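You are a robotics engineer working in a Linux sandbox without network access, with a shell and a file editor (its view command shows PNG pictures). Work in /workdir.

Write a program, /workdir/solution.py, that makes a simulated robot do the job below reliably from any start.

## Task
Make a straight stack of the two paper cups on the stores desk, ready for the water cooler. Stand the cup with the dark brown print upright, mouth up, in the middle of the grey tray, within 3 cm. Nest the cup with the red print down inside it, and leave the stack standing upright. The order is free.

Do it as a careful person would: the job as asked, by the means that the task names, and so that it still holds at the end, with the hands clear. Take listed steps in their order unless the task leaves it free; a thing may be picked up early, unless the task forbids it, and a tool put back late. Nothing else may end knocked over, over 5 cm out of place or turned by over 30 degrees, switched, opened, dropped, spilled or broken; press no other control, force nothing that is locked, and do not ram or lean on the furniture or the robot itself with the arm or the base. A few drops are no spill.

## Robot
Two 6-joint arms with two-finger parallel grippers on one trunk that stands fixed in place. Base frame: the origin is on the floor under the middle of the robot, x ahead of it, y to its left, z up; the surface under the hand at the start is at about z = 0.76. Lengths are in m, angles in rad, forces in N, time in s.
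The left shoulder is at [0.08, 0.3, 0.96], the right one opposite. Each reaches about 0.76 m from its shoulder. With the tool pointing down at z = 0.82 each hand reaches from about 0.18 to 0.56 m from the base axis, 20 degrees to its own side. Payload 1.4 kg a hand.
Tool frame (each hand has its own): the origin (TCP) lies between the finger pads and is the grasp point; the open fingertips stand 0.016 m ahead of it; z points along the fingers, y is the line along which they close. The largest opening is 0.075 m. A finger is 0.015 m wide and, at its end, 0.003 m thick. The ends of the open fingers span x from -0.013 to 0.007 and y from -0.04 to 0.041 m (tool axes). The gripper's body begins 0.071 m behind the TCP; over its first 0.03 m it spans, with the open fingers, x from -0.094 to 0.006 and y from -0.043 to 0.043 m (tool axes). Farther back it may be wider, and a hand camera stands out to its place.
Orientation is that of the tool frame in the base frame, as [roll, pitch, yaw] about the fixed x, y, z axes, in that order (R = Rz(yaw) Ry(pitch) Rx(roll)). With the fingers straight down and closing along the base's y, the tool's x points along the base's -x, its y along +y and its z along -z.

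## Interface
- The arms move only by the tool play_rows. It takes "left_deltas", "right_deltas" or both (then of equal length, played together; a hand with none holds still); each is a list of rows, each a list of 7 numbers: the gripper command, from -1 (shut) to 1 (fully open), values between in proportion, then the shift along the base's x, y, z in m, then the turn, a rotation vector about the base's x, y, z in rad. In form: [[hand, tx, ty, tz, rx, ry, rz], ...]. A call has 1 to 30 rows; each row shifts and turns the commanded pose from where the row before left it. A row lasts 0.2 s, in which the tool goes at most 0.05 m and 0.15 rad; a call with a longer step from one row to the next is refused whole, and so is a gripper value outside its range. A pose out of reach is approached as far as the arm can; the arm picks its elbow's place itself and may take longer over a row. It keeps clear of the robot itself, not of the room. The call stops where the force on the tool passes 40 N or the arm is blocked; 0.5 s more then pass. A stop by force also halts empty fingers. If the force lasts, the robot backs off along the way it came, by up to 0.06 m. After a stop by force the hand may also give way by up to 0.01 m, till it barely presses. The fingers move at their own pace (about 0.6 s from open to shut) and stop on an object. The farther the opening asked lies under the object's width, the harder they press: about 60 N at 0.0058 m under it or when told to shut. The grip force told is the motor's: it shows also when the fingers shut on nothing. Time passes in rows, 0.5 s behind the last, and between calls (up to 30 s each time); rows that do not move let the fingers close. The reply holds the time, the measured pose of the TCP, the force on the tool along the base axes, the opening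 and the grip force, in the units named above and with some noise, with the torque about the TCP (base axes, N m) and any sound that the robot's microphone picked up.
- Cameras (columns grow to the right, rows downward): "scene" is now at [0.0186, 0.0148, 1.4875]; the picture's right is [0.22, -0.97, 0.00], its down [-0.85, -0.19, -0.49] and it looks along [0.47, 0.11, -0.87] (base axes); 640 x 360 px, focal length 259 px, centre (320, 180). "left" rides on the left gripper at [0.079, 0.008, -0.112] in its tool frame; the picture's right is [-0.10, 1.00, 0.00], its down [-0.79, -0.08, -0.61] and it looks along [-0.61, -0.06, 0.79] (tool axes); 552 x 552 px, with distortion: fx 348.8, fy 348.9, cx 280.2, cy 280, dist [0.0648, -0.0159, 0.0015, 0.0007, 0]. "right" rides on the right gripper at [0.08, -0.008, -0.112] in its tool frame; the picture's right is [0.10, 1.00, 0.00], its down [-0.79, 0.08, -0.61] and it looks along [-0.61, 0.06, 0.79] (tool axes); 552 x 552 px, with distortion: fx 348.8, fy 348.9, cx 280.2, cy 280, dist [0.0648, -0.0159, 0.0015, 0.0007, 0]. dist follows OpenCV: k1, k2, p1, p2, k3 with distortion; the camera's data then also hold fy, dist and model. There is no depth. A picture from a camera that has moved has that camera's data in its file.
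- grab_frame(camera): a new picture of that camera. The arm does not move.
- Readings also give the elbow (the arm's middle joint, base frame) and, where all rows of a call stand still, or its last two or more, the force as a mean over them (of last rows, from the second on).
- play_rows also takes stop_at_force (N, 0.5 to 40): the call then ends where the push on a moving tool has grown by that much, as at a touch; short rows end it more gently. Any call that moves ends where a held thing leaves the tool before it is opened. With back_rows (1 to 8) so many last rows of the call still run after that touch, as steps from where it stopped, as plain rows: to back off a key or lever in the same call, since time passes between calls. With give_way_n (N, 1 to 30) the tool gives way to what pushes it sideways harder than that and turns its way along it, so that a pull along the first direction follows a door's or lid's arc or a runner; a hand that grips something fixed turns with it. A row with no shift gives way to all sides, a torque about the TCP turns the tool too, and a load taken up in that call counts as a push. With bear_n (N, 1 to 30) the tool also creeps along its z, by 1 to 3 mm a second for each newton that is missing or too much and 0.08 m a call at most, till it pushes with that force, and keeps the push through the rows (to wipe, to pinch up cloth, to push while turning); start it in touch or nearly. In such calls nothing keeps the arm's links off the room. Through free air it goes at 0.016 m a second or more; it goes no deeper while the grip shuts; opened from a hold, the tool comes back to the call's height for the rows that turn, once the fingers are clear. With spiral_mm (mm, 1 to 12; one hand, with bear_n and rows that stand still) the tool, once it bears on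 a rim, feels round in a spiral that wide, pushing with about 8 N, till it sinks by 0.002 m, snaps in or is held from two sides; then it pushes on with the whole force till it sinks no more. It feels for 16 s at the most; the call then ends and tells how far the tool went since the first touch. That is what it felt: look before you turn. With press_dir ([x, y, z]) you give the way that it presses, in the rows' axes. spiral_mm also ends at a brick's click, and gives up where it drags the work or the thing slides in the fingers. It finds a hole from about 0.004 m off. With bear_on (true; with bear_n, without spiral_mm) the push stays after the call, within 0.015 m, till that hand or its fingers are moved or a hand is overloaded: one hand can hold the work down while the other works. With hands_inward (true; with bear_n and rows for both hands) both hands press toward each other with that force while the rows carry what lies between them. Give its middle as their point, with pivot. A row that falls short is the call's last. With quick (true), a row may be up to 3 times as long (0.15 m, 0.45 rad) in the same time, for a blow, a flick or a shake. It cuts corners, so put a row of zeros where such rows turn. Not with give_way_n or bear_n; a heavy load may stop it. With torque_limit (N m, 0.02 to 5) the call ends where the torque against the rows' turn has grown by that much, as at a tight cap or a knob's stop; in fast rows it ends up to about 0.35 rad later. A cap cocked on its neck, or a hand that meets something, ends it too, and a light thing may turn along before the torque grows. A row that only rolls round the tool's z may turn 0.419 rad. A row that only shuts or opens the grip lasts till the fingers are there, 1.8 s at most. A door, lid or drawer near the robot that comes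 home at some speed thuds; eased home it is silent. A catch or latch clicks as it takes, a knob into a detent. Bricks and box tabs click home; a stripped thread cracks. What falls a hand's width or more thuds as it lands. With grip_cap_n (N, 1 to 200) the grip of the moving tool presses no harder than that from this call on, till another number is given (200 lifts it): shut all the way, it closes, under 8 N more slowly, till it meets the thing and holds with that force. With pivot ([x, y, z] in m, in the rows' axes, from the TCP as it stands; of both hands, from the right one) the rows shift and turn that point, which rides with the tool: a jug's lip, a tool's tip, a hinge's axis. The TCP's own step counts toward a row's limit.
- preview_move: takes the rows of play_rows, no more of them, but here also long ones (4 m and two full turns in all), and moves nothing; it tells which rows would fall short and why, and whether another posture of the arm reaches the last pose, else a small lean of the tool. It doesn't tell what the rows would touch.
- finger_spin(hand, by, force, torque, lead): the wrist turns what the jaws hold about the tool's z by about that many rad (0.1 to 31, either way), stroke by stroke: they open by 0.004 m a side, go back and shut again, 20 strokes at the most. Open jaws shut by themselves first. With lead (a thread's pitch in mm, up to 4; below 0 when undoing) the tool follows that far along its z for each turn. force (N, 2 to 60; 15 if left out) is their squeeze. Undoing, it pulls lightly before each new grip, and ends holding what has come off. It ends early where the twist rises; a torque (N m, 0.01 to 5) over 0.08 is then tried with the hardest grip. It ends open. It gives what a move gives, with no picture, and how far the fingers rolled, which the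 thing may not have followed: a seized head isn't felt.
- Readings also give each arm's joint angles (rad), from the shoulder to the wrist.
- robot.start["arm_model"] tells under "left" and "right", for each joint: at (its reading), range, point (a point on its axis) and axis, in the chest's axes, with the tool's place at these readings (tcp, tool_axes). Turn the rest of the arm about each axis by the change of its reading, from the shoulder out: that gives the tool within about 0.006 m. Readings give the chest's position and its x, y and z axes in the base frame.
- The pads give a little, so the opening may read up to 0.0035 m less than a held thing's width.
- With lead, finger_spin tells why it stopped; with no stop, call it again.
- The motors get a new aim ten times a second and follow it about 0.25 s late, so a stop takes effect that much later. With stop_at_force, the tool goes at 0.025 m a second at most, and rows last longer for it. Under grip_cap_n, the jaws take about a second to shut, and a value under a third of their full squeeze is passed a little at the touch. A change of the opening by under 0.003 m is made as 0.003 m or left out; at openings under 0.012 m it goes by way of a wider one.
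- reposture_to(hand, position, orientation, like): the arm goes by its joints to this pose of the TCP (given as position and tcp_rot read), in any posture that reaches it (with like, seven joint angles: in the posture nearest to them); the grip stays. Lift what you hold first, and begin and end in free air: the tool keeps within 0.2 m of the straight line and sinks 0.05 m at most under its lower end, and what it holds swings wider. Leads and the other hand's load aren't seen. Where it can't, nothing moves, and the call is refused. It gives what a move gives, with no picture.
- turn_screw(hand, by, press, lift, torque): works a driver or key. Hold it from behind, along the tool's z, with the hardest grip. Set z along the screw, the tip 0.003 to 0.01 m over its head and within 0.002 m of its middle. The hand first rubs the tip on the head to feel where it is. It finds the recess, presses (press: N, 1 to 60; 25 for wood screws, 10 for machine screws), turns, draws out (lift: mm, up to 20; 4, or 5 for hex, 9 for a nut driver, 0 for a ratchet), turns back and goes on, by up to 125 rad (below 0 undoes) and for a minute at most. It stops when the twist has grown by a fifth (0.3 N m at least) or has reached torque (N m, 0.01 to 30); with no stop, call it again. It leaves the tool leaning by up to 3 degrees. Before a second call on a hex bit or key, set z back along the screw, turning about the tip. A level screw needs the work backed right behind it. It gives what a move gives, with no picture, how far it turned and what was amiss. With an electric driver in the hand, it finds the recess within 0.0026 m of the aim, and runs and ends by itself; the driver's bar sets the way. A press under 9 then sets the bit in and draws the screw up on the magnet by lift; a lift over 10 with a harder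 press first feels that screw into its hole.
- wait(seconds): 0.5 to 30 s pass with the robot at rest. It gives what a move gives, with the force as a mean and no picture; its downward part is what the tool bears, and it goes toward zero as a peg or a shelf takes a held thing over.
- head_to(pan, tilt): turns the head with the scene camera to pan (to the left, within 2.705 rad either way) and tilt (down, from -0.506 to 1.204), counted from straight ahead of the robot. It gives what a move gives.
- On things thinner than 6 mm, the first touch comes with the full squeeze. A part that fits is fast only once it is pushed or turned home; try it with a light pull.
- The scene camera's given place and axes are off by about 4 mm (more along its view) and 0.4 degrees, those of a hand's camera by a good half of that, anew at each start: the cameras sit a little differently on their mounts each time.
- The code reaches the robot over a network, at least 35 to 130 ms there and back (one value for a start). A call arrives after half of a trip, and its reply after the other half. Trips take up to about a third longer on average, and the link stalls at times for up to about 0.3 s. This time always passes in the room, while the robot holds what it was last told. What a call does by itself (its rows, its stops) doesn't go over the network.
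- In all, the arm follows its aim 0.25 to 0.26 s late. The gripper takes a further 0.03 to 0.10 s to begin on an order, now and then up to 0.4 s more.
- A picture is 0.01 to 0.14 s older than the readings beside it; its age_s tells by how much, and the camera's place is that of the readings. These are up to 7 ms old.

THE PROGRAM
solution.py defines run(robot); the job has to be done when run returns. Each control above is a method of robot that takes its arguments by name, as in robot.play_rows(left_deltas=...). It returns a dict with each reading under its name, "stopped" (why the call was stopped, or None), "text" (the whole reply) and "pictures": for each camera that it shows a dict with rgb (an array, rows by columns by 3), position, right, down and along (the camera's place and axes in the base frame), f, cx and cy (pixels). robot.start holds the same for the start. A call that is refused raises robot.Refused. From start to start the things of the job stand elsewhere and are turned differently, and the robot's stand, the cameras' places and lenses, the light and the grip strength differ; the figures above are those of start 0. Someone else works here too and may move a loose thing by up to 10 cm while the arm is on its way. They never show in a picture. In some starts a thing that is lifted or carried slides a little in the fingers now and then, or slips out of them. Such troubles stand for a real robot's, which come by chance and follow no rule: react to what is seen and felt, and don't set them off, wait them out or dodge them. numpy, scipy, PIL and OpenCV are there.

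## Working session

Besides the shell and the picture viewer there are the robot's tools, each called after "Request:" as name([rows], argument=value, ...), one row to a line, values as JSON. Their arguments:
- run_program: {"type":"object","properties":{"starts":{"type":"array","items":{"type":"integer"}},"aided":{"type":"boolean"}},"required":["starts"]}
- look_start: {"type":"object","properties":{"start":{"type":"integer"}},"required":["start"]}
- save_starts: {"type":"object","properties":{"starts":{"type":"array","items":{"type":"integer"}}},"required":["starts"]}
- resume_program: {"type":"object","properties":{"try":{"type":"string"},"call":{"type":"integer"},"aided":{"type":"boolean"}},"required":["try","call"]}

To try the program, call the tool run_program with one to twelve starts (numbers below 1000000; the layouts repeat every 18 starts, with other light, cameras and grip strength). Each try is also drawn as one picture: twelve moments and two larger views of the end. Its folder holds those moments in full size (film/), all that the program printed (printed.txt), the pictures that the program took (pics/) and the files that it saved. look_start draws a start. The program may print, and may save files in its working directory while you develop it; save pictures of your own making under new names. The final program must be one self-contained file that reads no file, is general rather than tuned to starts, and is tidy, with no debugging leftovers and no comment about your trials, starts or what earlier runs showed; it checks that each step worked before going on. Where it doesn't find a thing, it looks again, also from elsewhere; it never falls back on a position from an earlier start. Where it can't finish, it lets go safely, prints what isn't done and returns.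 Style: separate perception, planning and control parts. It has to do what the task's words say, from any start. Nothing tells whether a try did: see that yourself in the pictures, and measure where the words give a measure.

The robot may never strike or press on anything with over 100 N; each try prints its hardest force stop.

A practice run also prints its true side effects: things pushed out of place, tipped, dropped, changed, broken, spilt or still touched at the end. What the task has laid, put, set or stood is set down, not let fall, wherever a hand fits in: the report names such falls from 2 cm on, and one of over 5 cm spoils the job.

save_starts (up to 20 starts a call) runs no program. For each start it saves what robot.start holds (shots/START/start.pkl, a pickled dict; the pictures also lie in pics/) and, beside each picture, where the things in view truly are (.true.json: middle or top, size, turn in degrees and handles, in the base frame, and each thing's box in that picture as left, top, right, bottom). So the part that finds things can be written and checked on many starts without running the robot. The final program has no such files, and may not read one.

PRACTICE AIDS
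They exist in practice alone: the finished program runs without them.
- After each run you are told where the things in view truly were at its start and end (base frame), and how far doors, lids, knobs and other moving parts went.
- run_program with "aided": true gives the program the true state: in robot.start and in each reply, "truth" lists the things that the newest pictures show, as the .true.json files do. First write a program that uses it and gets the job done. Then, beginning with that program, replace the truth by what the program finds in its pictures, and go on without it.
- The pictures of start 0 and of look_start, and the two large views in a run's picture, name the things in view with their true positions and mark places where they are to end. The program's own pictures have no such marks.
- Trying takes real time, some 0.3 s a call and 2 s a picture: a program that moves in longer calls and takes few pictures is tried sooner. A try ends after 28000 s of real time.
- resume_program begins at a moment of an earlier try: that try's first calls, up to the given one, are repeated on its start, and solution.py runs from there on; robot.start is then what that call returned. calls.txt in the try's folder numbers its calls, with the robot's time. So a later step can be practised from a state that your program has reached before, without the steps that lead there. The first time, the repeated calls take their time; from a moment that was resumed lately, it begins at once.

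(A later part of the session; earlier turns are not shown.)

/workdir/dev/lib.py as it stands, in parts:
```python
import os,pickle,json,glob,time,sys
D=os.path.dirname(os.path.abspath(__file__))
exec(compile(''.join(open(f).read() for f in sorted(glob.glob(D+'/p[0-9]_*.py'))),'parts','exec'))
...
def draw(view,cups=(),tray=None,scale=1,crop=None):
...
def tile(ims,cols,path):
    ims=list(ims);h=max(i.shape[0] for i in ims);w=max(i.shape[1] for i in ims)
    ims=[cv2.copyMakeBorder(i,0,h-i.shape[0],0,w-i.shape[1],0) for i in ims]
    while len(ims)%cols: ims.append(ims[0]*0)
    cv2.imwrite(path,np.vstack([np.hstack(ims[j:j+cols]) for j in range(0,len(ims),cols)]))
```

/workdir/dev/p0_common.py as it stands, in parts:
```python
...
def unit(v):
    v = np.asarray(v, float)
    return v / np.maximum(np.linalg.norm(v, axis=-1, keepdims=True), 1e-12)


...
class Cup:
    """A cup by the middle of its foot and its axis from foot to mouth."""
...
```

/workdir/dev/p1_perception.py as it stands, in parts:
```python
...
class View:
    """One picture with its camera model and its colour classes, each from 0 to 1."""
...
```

```bash
cd /workdir; ls runs; for s in 2 4; do echo == $s; cat runs/005_start$s/printed.txt | cut -c1-220; done
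```

```text
003_start0
004_start0
005_start1
005_start10
005_start13
005_start2
005_start3
005_start4
== 2
  4   8.9 stack [brown [510.9 280.9 816. ] ax[0. 0.] t0 q0.75 ERR[ 2.9 -1.1  0. ] t0] 0
  4   8.9 survey [tray [658.2  -4.8] q0.76] [red [ 520.3 -253.2  816. ] ax[0. 0.] t0 q0.81 ERR[4.3 0.8 0. ] t0] [brown [512.4 282.4 816. ] ax[0. 0.] t0 q0.75 ERR[4.4 0.4 0. ] t0]
  4   8.9 plan left 65 1 1.557
  6  15.8 hand [brown [504.4 280.5 814.5] ax[ 0.9 -0.5] t1 q0.95 ERR[-3.6 -1.5 -1.5] t0] moved [-8.  -1.9 -1.5]
 10  20.6 hand [brown [503.6 280.7 809.7] ax[ 0.2 -1.7] t2 q0.52 ERR[-44.4  71.7  -6.3] t0] moved [-0.8  0.2 -4.9]
Setback: the cup is not at the fingers
 14  28.8 stack [brown [550.2 208.  816. ] ax[0. 0.] t0 q0.74 ERR[ 2.2 -1.   0. ] t0] 0
 14  28.8 survey [tray [658.3  -4.7] q0.76] [red [ 520.2 -253.3  816. ] ax[0. 0.] t0 q0.80 ERR[4.2 0.7 0. ] t0] [brown [551.7 209.5 816. ] ax[0. 0.] t0 q0.74 ERR[3.7 0.5 0. ] t0]
 14  28.8 plan left 65 1 1.557
 16  35.8 hand [brown [543.  209.5 814.6] ax[ 1.1 -0.6] t1 q0.94 ERR[-5.   0.5 -1.4] t0] moved [-8.8 -0.  -1.4]
 19  39.9 hand [brown [548.2 211.2 809.5] ax[ 0.8 -1.9] t2 q0.99 ERR[ 0.2  2.2 -6.5] t0] moved [ 5.2  1.7 -5. ]
 19  39.9 miss [ 3.3  1.  -6. ]
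 22  41.5 hand [brown [548.5 210.9 809.1] ax[ 1.3 -2.2] t3 q0.97 ERR[ 0.5  1.9 -6.9] t0] moved [ 0.3 -0.2 -0.4]
 22  41.5 miss [ 2.  -0.4  1.5]
 25  46.2 hand [brown [550.7 212.6 884.4] ax[ 1.9 -2.5] t3 q0.99 ERR[ 0.7  1.6 -5.6] t1] moved [ 4.2  1.6 -0.3]
 25  46.2 in hand [  0.9 -40.7  -2.5] [-0.9 -0.1 -0.4] width 0.0064
 27  49.5 hand [brown [657.5  -2.4 902.8] ax[ 0.3 -2.2] t2 q0.98 ERR[ 0.5  3.6 -4.2] t1] moved [ 0.1  0.1 -0.1]
 27  49.5 in hand [  0.9 -40.8  -2.4] [-0.9 -0.1 -0.4] width 0.0064
 28  49.5 scene held [brown [658.3  -5.8 909.7] ax[-1.3 -0.4] t1 q0.84 ERR[1.3 0.2 2.7] t1] moved [-2.5 -2.  -0. ]
 28  49.5 scene tray [tray [658.6  -5.4] q0.52]
 28  49.5 off [ 0.9 -0.1 89.7] tilt 1.366
 31  53.0 hand [brown [657.5  -2.4 831.6] ax[ 1.7 -2.1] t3 q0.97 ERR[ 1.5  4.6 -4.4] t1] moved [ 0.5  0.1 -0.4]
 31  53.0 in hand [  1.1 -40.8  -1.8] [-0.9 -0.1 -0.4] width 0.0064
 34  55.2 released (not yet) [brown [662.   -6.9 823.6] ax[-1.1  0.7] t1 q0.97 ERR[-1.   2.1  1.6] t3] [-5.0, 3.0, 3.6] [([0.663, -0.009, 0.822], 3), ([0.516, -0.254, 0.816], 0)]
 36  56.3 released [([0.666, -0.01, 0.82], 0), ([0.516, -0.254, 0.816], 0)]
 39  64.0 stack [brown [668.2  -9.6 820. ] ax[0. 0.] t0 q0.83 ERR[2.2 0.4 0. ] t0] 0
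 39  64.0 survey [tray [658.6  -4.8] q0.63] [brown [669.7  -9.6 820. ] ax[0. 0.] t0 q0.83 ERR[3.7 0.4 0. ] t0] [red [ 520.2 -253.3  816. ] ax[0. 0.] t0 q0.80 ERR[4.2 0.7 0. ] t0]
 39  64.0 plan right 70 -1 1.822
 41  70.6 hand [red [ 512.2 -256.8  819.5] ax[-1.2  1.1] t2 q0.94 ERR[-3.8 -2.8  3.5] t0] moved [-8.  -3.6  3.5]
 45  75.4 hand [red [ 512.9 -259.7  815.1] ax[-1.4  2.3] t3 q0.95 ERR[-3.1 -5.7 -0.9] t0] moved [ 0.6 -2.8 -4.4]
 45  75.4 miss [ 1.  -3.3 -3.4]
 47  76.3 hand [red [ 512.6 -260.   815.1] ax[-1.3  2.5] t3 q0.93 ERR[-3.4 -6.  -0.9] t0] moved [-0.3 -0.3 -0. ]
 47  76.3 miss [-0.3 -1.1 -0.5]
 50  81.8 hand [red [ 510.8 -262.7  949.3] ax[-1.   2.1] t2 q0.98 ERR[-4.2 -4.7  1.3] t0] moved [ 2.5 -1.5 -0.9]
 50  81.8 in hand [ 5.8 39.6 -6.3] [-0.9  0.1 -0.4] width 0.0075
 52  85.7 hand [red [664.4 -19.3 967.7] ax[-2.8  3. ] t4 q0.93 ERR[-4.6 -1.3  1.7] t2] moved [ 0.1 -0.   0.1]
 52  85.7 in hand [ 5.7 39.8 -6.3] [-0.9  0.1 -0.4] width 0.0075
 53  85.7 scene held [red [671.  -18.  968.4] ax[-2.6  1.6] t3 q0.86 ERR[ 2.  -0.   2.4] t2] moved [-1.1 -5.5  0. ]
 53  85.7 scene brown [brown [669.4  -9.2 820. ] ax[0. 0.] t0 q0.84 ERR[3.4 0.8 0. ] t0]
 53  85.7 off [  4.1 -10.4 148.5] tilt 3.041
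 56  88.1 hand [red [663.2 -10.1 949.6] ax[-0.2  1.6] t2 q0.94 ERR[-4.8 -0.1  1.6] t1] moved [ 0.   0.  -0.4]
 56  88.1 in hand [ 6.1 39.8 -6. ] [-0.9  0.1 -0.3] width 0.0075
 57  88.1 scene held [red [669.   -9.2 950. ] ax[0.5 0.5] t1 q0.86 ERR[1.  0.8 2. ] t1] moved [-0.8 -0.3 -0.1]
 57  88.1 scene brown [brown [669.1  -9.3 820. ] ax[0. 0.] t0 q0.84 ERR[3.1 0.7 0. ] t0]
 57  88.1 off [ -0.5  -0.4 130. ] tilt 0.6681
 60  91.3 hand [red [662.5  -9.  895. ] ax[-0.5  1.2] t1 q0.97 ERR[-4.5 -1.   1. ] t1] moved [-0.3  0.4 -0.1]
 60  91.3 in hand [ 6.3 40.3 -6.1] [-0.9  0.1 -0.3] width 0.0075
 63  94.3 released (not yet) [red [673.   -7.1 851.1] ax[-1.2 -0.7] t1 q0.97 ERR[ 1.  -1.1  1.1] t2] [2.7, 1.2, 3.1] [([0.672, -0.005, 0.821], 1), ([0.672, -0.006, 0.85], 2)]
 65  95.3 released [([0.673, -0.004, 0.82], 0), ([0.673, -0.004, 0.849], 0)]
 68 102.9 stack [brown [675.   -4.1 820. ] ax[0. 0.] t0 q0.87 ERR[ 2.  -0.1  0. ] t0] 0.019
 68 102.9 survey [tray [658.7  -4.7] q0.66] [brown [676.5  -2.6 820. ] ax[0. 0.] t0 q0.87 ERR[3.5 1.4 0. ] t0]
== 4
  4   9.2 stack [brown [647.7 153.7 816. ] ax[0. 0.] t0 q0.74 ERR[-2.3 -1.3  0. ] t0] 0
  4   9.2 survey [tray [595.7 -65.7] q0.80] [red [ 394.7 -153.5  816. ] ax[0. 0.] t0 q0.79 ERR[-0.3 -0.5  0. ] t0] [brown [647.7 153.7 816. ] ax[0. 0.] t0 q0.74 ERR[-2.3 -1.3  0. ] t0]
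  4   9.2 plan left 60 1 0.9958
  6  16.7 hand [brown [641.4 164.2 817.9] ax[-5.6  2.9] t6 q0.91 ERR[-8.6  9.2  1.9] t0] moved [-6.3 10.5  1.9]
 10  21.5 hand [brown [650.7 163.1 806.3] ax[-9.4  1.6] t10 q0.85 ERR[ 0.7  8.1 -9.7] t0] moved [  9.3  -1.2 -11.6]
 10  21.5 miss [14.1 -5.9 -3.8]
 13  23.8 hand [brown [657.3 161.2 805.4] ax[-9.7  1.2] t10 q0.88 ERR[  7.3   6.2 -10.6] t0] moved [ 6.6 -1.8 -0.9]
 13  23.8 miss [ 6.4 -1.9  0.2]
 16  25.5 hand [brown [659.  160.2 805.6] ax[-9.3  1. ] t9 q0.88 ERR[  9.    5.2 -10.4] t0] moved [ 1.7 -1.   0.1]
 16  25.5 miss [ 1.7 -0.7  1.2]
 19  31.1 hand [brown [654.7 160.8 874.3] ax[-5.   1.3] t5 q0.88 ERR[  9.7   4.8 -10.7] t3] moved [-1.   1.3 -0.6]
 19  31.1 in hand [  2.  -40.7  -4.6] [-0.9 -0.1 -0.5] width 0.0022
 21  34.4 hand [brown [612.9 -56.8 892.8] ax[-1.6 -5.4] t6 q0.88 ERR[ 14.9   8.2 -17.2] t3] moved [ 3.8  0.6 -9.4]
 21  34.4 in hand [  6.3 -40.9  11.1] [-0.9 -0.1 -0.3] width 0.002
 22  34.4 scene held [brown [604.1 -66.1 902. ] ax[ 1.2 -3.2] t3 q0.69 ERR[ 6.1 -1.1 -8. ] t3] moved [ 5.  -2.9 -0. ]
 22  34.4 scene tray [tray [596.1 -65.6] q0.54]
 22  34.4 off [ 6.9  2.6 82.1] tilt 3.435
 25  38.0 hand [brown [603.9 -56.7 826.1] ax[-1.9 -2.9] t4 q0.85 ERR[ 14.9   8.3 -18.9] t5] moved [-0.   0.5 -0.7]
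 25  38.0 in hand [  6.8 -40.7  11.8] [-1.  -0.1 -0.3] width 0.002
 28  40.5 released (not yet) [brown [596.5 -66.  820.7] ax[-0.3  0.3] t0 q0.85 ERR[  7.5   1.  -10.3] t7] [0.6, -0.2, 2.1] [([0.589, -0.067, 0.831], 7), ([0.395, -0.153, 0.816], 0)]
 30  41.6 released [([0.601, -0.074, 0.82], 0), ([0.395, -0.153, 0.816], 0)]
 33  49.4 stack [brown [598.3 -74.1 820. ] ax[0. 0.] t0 q0.81 ERR[-2.7 -0.1  0. ] t0] 0
 33  49.4 survey [tray [595.9 -65.4] q0.63] [brown [599.8 -74.1 820. ] ax[0. 0.] t0 q0.81 ERR[-1.2 -0.1  0. ] t0] [red [ 394.7 -153.5  816. ] ax[0. 0.] t0 q0.79 ERR[-0.3 -0.5  0. ] t0]
 33  49.4 plan right 50 -1 0.4475
 35  56.4 hand [red [ 394.9 -130.8  846.5] ax[-0.7 -0.5] t1 q0.20 ERR[  0.9 -57.8  30.5] t0] moved [ 0.2 22.7 30.5]
Setback: the cup is not where it was
 39  62.7 stack [brown [598.3 -74.1 820. ] ax[0. 0.] t0 q0.81 ERR[-2.7 -0.1  0. ] t0] 0
 39  62.7 survey [tray [596.4 -65.4] q0.60] [brown [599.8 -74.1 820. ] ax[0. 0.] t0 q0.81 ERR[-1.2 -0.1  0. ] t0] [red [393.6 -73.7 816. ] ax[0. 0.] t0 q0.79 ERR[-0.4 -0.7  0. ] t0]
 39  62.7 plan right 50 -1 0.4465
 41  70.0 hand [red [394.8 -60.7 823.5] ax[-1.6 -2.5] t3 q0.96 ERR[ 0.8 12.3  7.5] t0] moved [ 1.2 13.   7.5]
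 44  73.8 hand [red [392.7 -62.4 825.2] ax[-0.1 -1.3] t1 q0.98 ERR[-1.3 10.6  9.2] t0] moved [-2.1 -1.7  1.7]
 44  73.8 miss [-0.9  0.1 -2.1]
 47  75.9 hand [red [392.  -62.1 826.1] ax[-1.2 -1.9] t2 q0.98 ERR[-2.  10.9 10.1] t0] moved [-0.7  0.3  0.9]
 47  75.9 miss [-1.5 -0.5  0.7]
 50  81.3 hand [red [405.6 -61.8 964.6] ax[-2.3  0.1] t2 q0.98 ERR[-1.4  9.2 11.6] t2] moved [13.3 -0.8 -0.9]
 50  81.3 in hand [-2.4 42.9  1. ] [-0.7  0.1 -0.7] width 0.0056
 52  84.2 hand [red [600.3 -62.1 975.1] ax[-1.3 -1.4] t2 q0.99 ERR[ 3.3  3.9 10.1] t1] moved [ 2.1  1.2 -2.2]
 52  84.2 in hand [-2.8 44.4  5.1] [-0.7  0.1 -0.7] width 0.0054
 53  84.2 scene held [red [595.6 -66.  964.3] ax[-0.  -0.2] t0 q0.88 ERR[-1.4  0.  -1.7] t1] moved [-5.8  7.5 -0. ]
 53  84.2 scene brown [brown [599.8 -74.  820. ] ax[0. 0.] t0 q0.81 ERR[-1.2 -0.   0. ] t0]
 53  84.2 off [ -4.1   8.2 144.3] tilt 0.1907
 56  86.6 hand [red [604.3 -70.6 955.9] ax[-1.  -1.2] t2 q0.99 ERR[3.3 3.4 9.9] t1] moved [ 0.1 -0.7 -0.4]
 56  86.6 in hand [-2.7 43.7  5.4] [-0.7  0.1 -0.7] width 0.0054
 57  86.6 scene held [red [599.6 -74.6 945.1] ax[ 0.2 -0.3] t0 q0.88 ERR[-1.4 -0.6 -0.9] t1] moved [-0.  -0.1 -0. ]
 57  86.6 scene brown [brown [599.6 -74.7 820. ] ax[0. 0.] t0 q0.83 ERR[-1.4 -0.7  0. ] t0]
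 57  86.6 off [ -0.2   0.4 125.1] tilt 0.3688
 60  89.7 hand [red [602.2 -71.  908.5] ax[-4.6 -2.1] t5 q0.94 ERR[ 1.2  4.  13.5] t0] moved [-1.9 -0.4  3.7]
 60  89.7 in hand [-2.1 42.6 -1. ] [-0.7  0.1 -0.7] width 0.0054
 63  92.7 released (not yet) [red [602.9 -72.9 851.3] ax[-1.1 -0.2] t1 q0.94 ERR[-4.1  1.1  1.3] t2] [-2.3, -1.0, 1.1] [([0.606, -0.074, 0.821], 2), ([0.607, -0.074, 0.85], 2)]
 65  93.9 released [([0.604, -0.074, 0.82], 0), ([0.604, -0.074, 0.85], 0)]
 68 100.6 stack [brown [599.8 -75.1 820. ] ax[0. 0.] t0 q0.78 ERR[-4.2 -1.1  0. ] t0] 0.019
 68 100.6 survey [tray [596.  -65.8] q0.64] [brown [602.8 -75.1 820. ] ax[0. 0.] t0 q0.78 ERR[-1.2 -1.1  0. ] t0]
```

View /workdir/runs/005_start2/film.png

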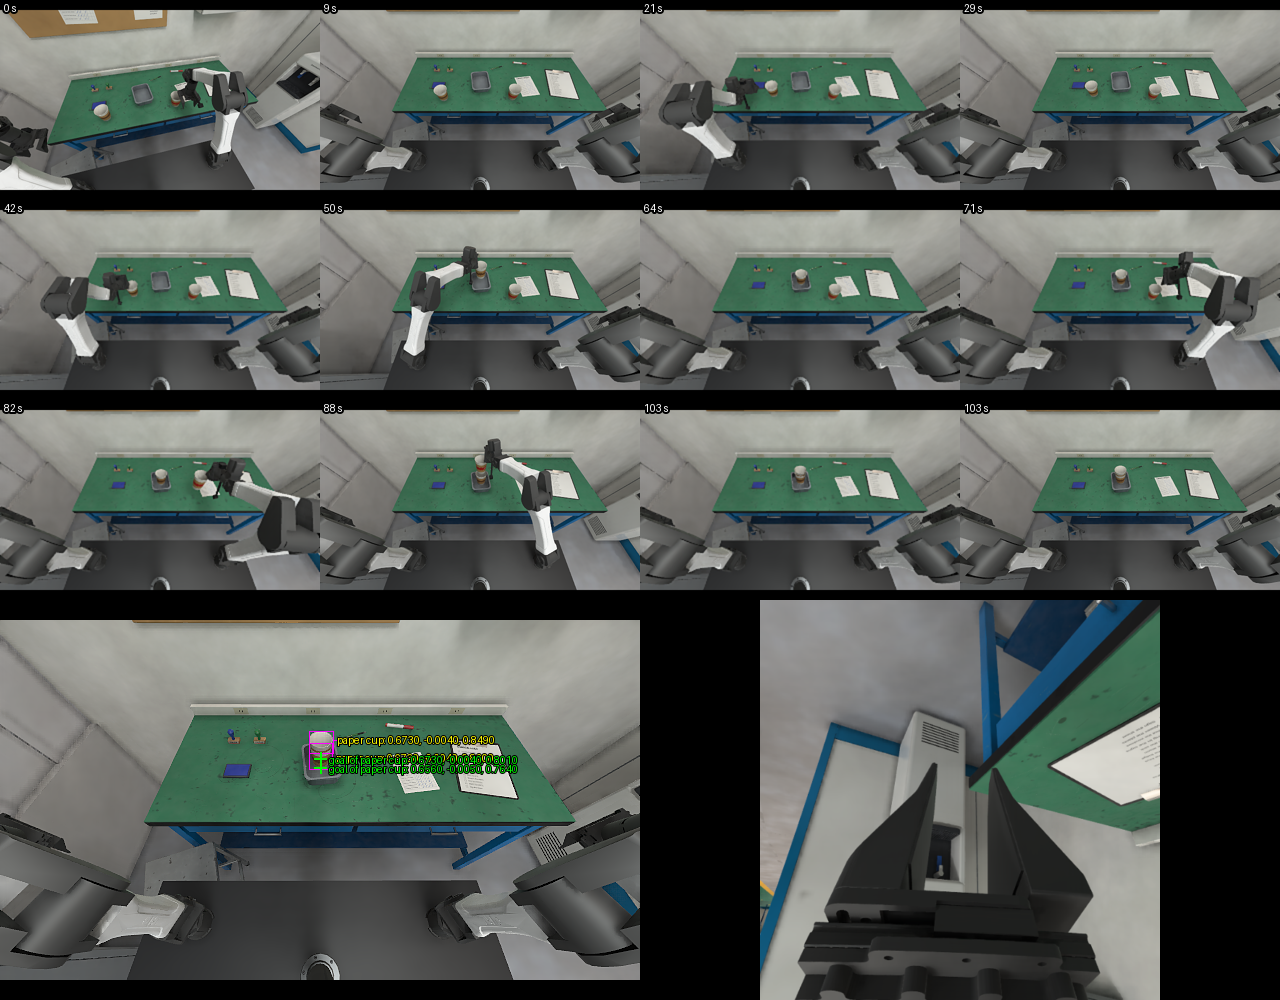

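```bash
cd /workdir; ls runs/005_start4/pics | grep png | tr '\n' ' '; cat dev/sheet.py; cd runs/005_start4/pics; python3 /workdir/dev/sheet.py /tmp/s.png 4 0.75 $(ls *left.png | sed -n 2,9p)
```

```text
000_left.png 000_right.png 000_scene.png 005_scene.png 008_left.png 012_left.png 016_left.png 019_left.png 023_left.png 026_left.png 027_scene.png 030_left.png 034_left.png 036_left.png 040_scene.png 043_right.png 048_scene.png 051_right.png 054_right.png 058_right.png 062_right.png 064_right.png 065_scene.png 068_right.png 069_scene.png 072_right.png 076_right.png 078_right.png 082_scene.png import sys,cv2,numpy as np
out=sys.argv[1];cols=int(sys.argv[2]);scale=float(sys.argv[3]);fs=sys.argv[4:]
ims=[]
for f in fs:
    im=cv2.resize(cv2.imread(f),None,fx=scale,fy=scale,interpolation=cv2.INTER_AREA if scale<1 else cv2.INTER_CUBIC)
    cv2.putText(im,f.split('/')[-1][:-4],(4,16),0,0.5,(0,255,255),1);ims.append(im)
h=max(i.shape[0] for i in ims);w=max(i.shape[1] for i in ims)
ims=[cv2.copyMakeBorder(i,0,h-i.shape[0],0,w-i.shape[1],0) for i in ims]
while len(ims)%cols: ims.append(ims[0]*0)
cv2.imwrite(out,np.vstack([np.hstack(ims[j:j+cols]) for j in range(0,len(ims),cols)]))
```

View /tmp/s.png

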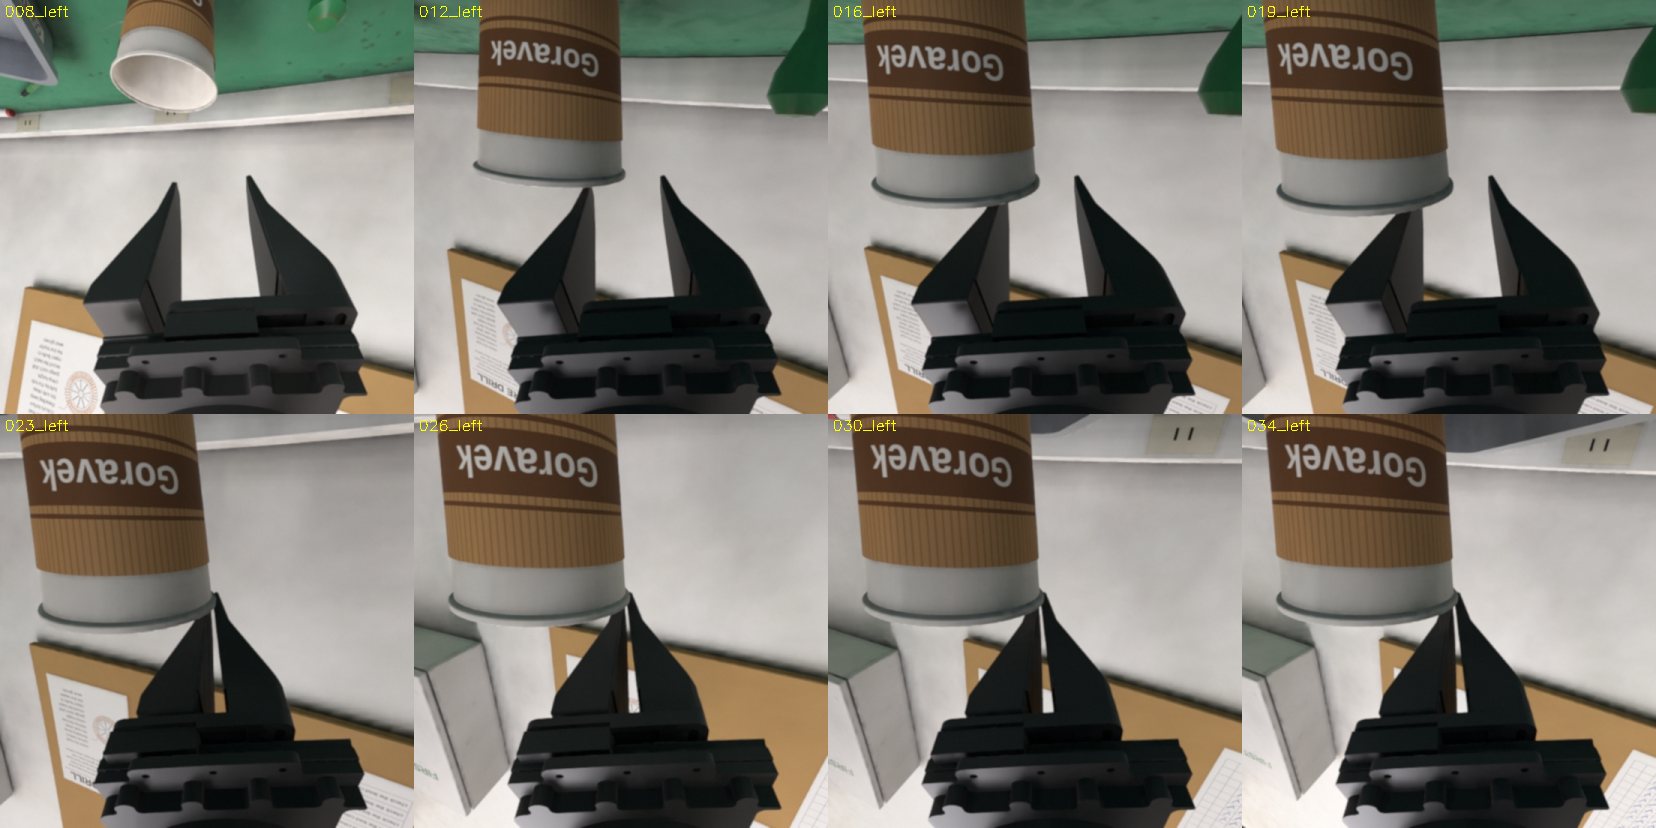

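```bash
cd /workdir/dev; cat >> lib.py <<'EOF'
def load_view(path):
    path=path[:-4] if path.endswith('.png') else path
    j=json.load(open(path+'.json'));j['rgb']=cv2.imread(path+'.png')[...,::-1];return View(j)
EOF
cat ../runs/005_start4/pics/019_left.json; cat ../runs/005_start4/calls.txt | cut -c1-250 | head -40
cat > /tmp/t1.py <<'EOF'
exec(open('/workdir/dev/lib.py').read().replace("os.path.dirname(os.path.abspath(__file__))","'/workdir/dev'"))
ims=[]
G={'008':([641.4,164.2,817.9],[-5.6,2.9]),'012':([650.7,163.1,806.3],[-9.4,1.6]),'019':([659,160.2,805.6],[-9.3,1]),'023':([654.7,160.8,874.3],[-5,1.3]),'026':([612.9,-56.8,892.8],[-1.6,-5.4]),'030':([603.9,-56.7,826.1],[-1.9,-2.9])}
for k,(m,a) in G.items():
    v=load_view(f'/workdir/runs/005_start4/pics/{k}_left');ax=unit([*np.radians(a),1]);c=Cup(np.array(m)/1e3-ax*0.056,ax)
    ims.append(draw(v,[c]))
tile(ims,3,'/tmp/s.png')
EOF
python3 /tmp/t1.py
```

```text
{"position": [0.549, 0.2512, 0.8222], "right": [0.3881, 0.9214, 0.0198], "down": [-0.2812, 0.098, 0.9546], "along": [0.8776, -0.376, 0.2972], "f": 348.8, "cx": 280.2, "cy": 280.0, "fy": 348.9, "dist": [0.0648, -0.0159, 0.0015, 0.0007, 0], "model": "radial", "age_s": 0.048}1 1.3 s head_to
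2 5.2 s play_rows
3 9.2 s play_rows
4 9.3 s grab_frame
5 16.7 s play_rows
6 16.8 s grab_frame
7 18.7 s play_rows
8 19.9 s play_rows
9 21.5 s play_rows
10 21.5 s grab_frame
11 23.0 s play_rows
12 23.8 s play_rows
13 23.9 s grab_frame
14 24.7 s play_rows
15 25.5 s play_rows
16 25.6 s grab_frame
17 29.2 s play_rows
18 31.1 s play_rows
19 31.1 s grab_frame
20 34.4 s play_rows
21 34.5 s grab_frame
22 34.7 s grab_frame
23 37.2 s play_rows
24 38.0 s play_rows
25 38.2 s grab_frame
26 39.8 s play_rows
27 40.5 s play_rows
28 40.6 s grab_frame
29 41.6 s play_rows
30 41.7 s grab_frame
31 43.1 s play_rows
32 49.4 s play_rows
33 49.4 s grab_frame
34 56.4 s play_rows
35 56.5 s grab_frame
36 57.5 s play_rows
37 58.3 s play_rows
38 62.7 s play_rows
39 62.8 s grab_frame
40 70.0 s play_rows
```

View /tmp/s.png

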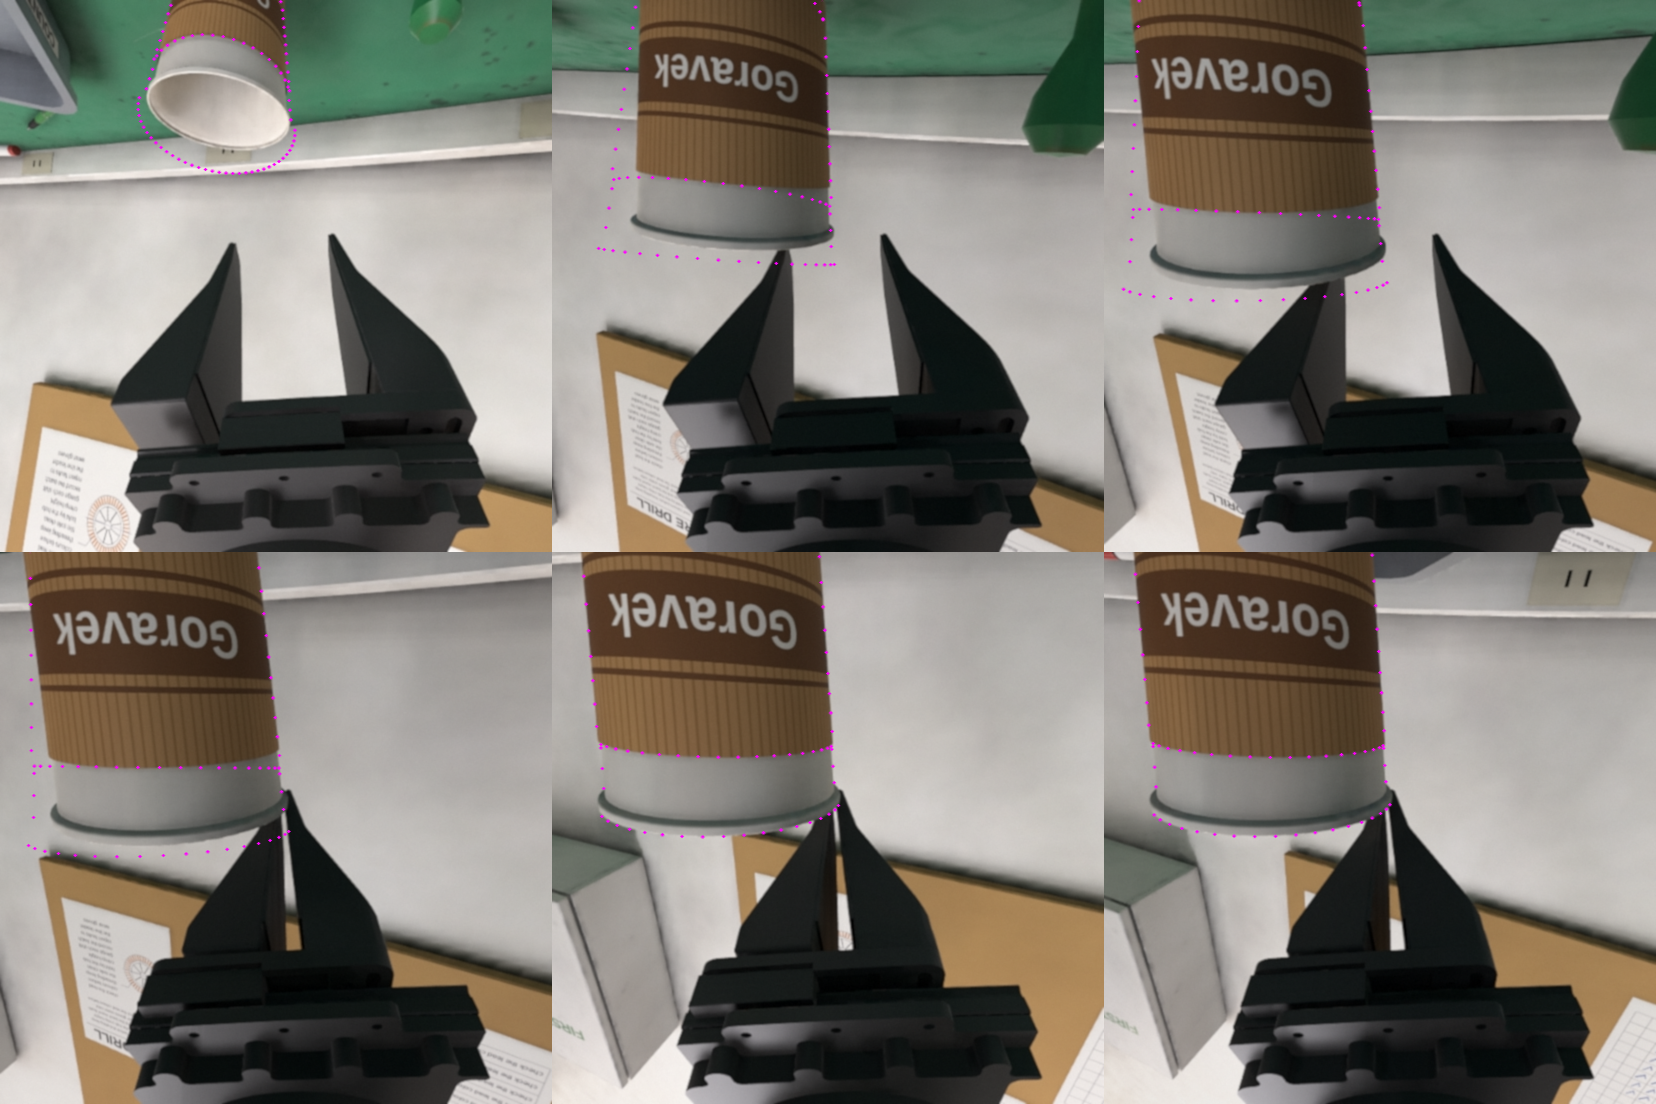

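```bash
cd /workdir/dev; cat > /tmp/t2.py <<'EOF'
exec(open('/workdir/dev/lib.py').read().replace("os.path.dirname(os.path.abspath(__file__))","'/workdir/dev'"))
P={1:[.343,.023],2:[.67,-.006],3:[.52,.104],4:[.604,-.074],10:[.461,-.288],13:[.43,-.268]}
a=[];b=[];c=[]
for s,p in P.items():
    fs=sorted(glob.glob(f'/workdir/runs/005_start{s}/pics/*scene.png'))
    cr=(np.array([*p,0.84]),130)
    a.append(draw(load_view(fs[-1]),scale=3.5,crop=cr));b.append(draw(load_view(fs[-2]),scale=3.5,crop=cr))
    k=-3 if s==1 else -4
    c.append(draw(load_view(fs[k]),scale=3.5,crop=cr))
tile(c+b+a,6,'/tmp/s.png')
EOF
python3 /tmp/t2.py; python3 -c "
import pickle;s=pickle.load(open('/workdir/shots/0/start.pkl','rb'));print(s['arm_model']['left']['range'])"
```

```text
[[-2.58309, 3.01942], [-1.53589, 2.05949], [0.0, 0.0], [0.03491, 3.05433], [-1.53589, 1.53589], [0.03491, 3.10669], [-2.05949, 2.05949]]
```

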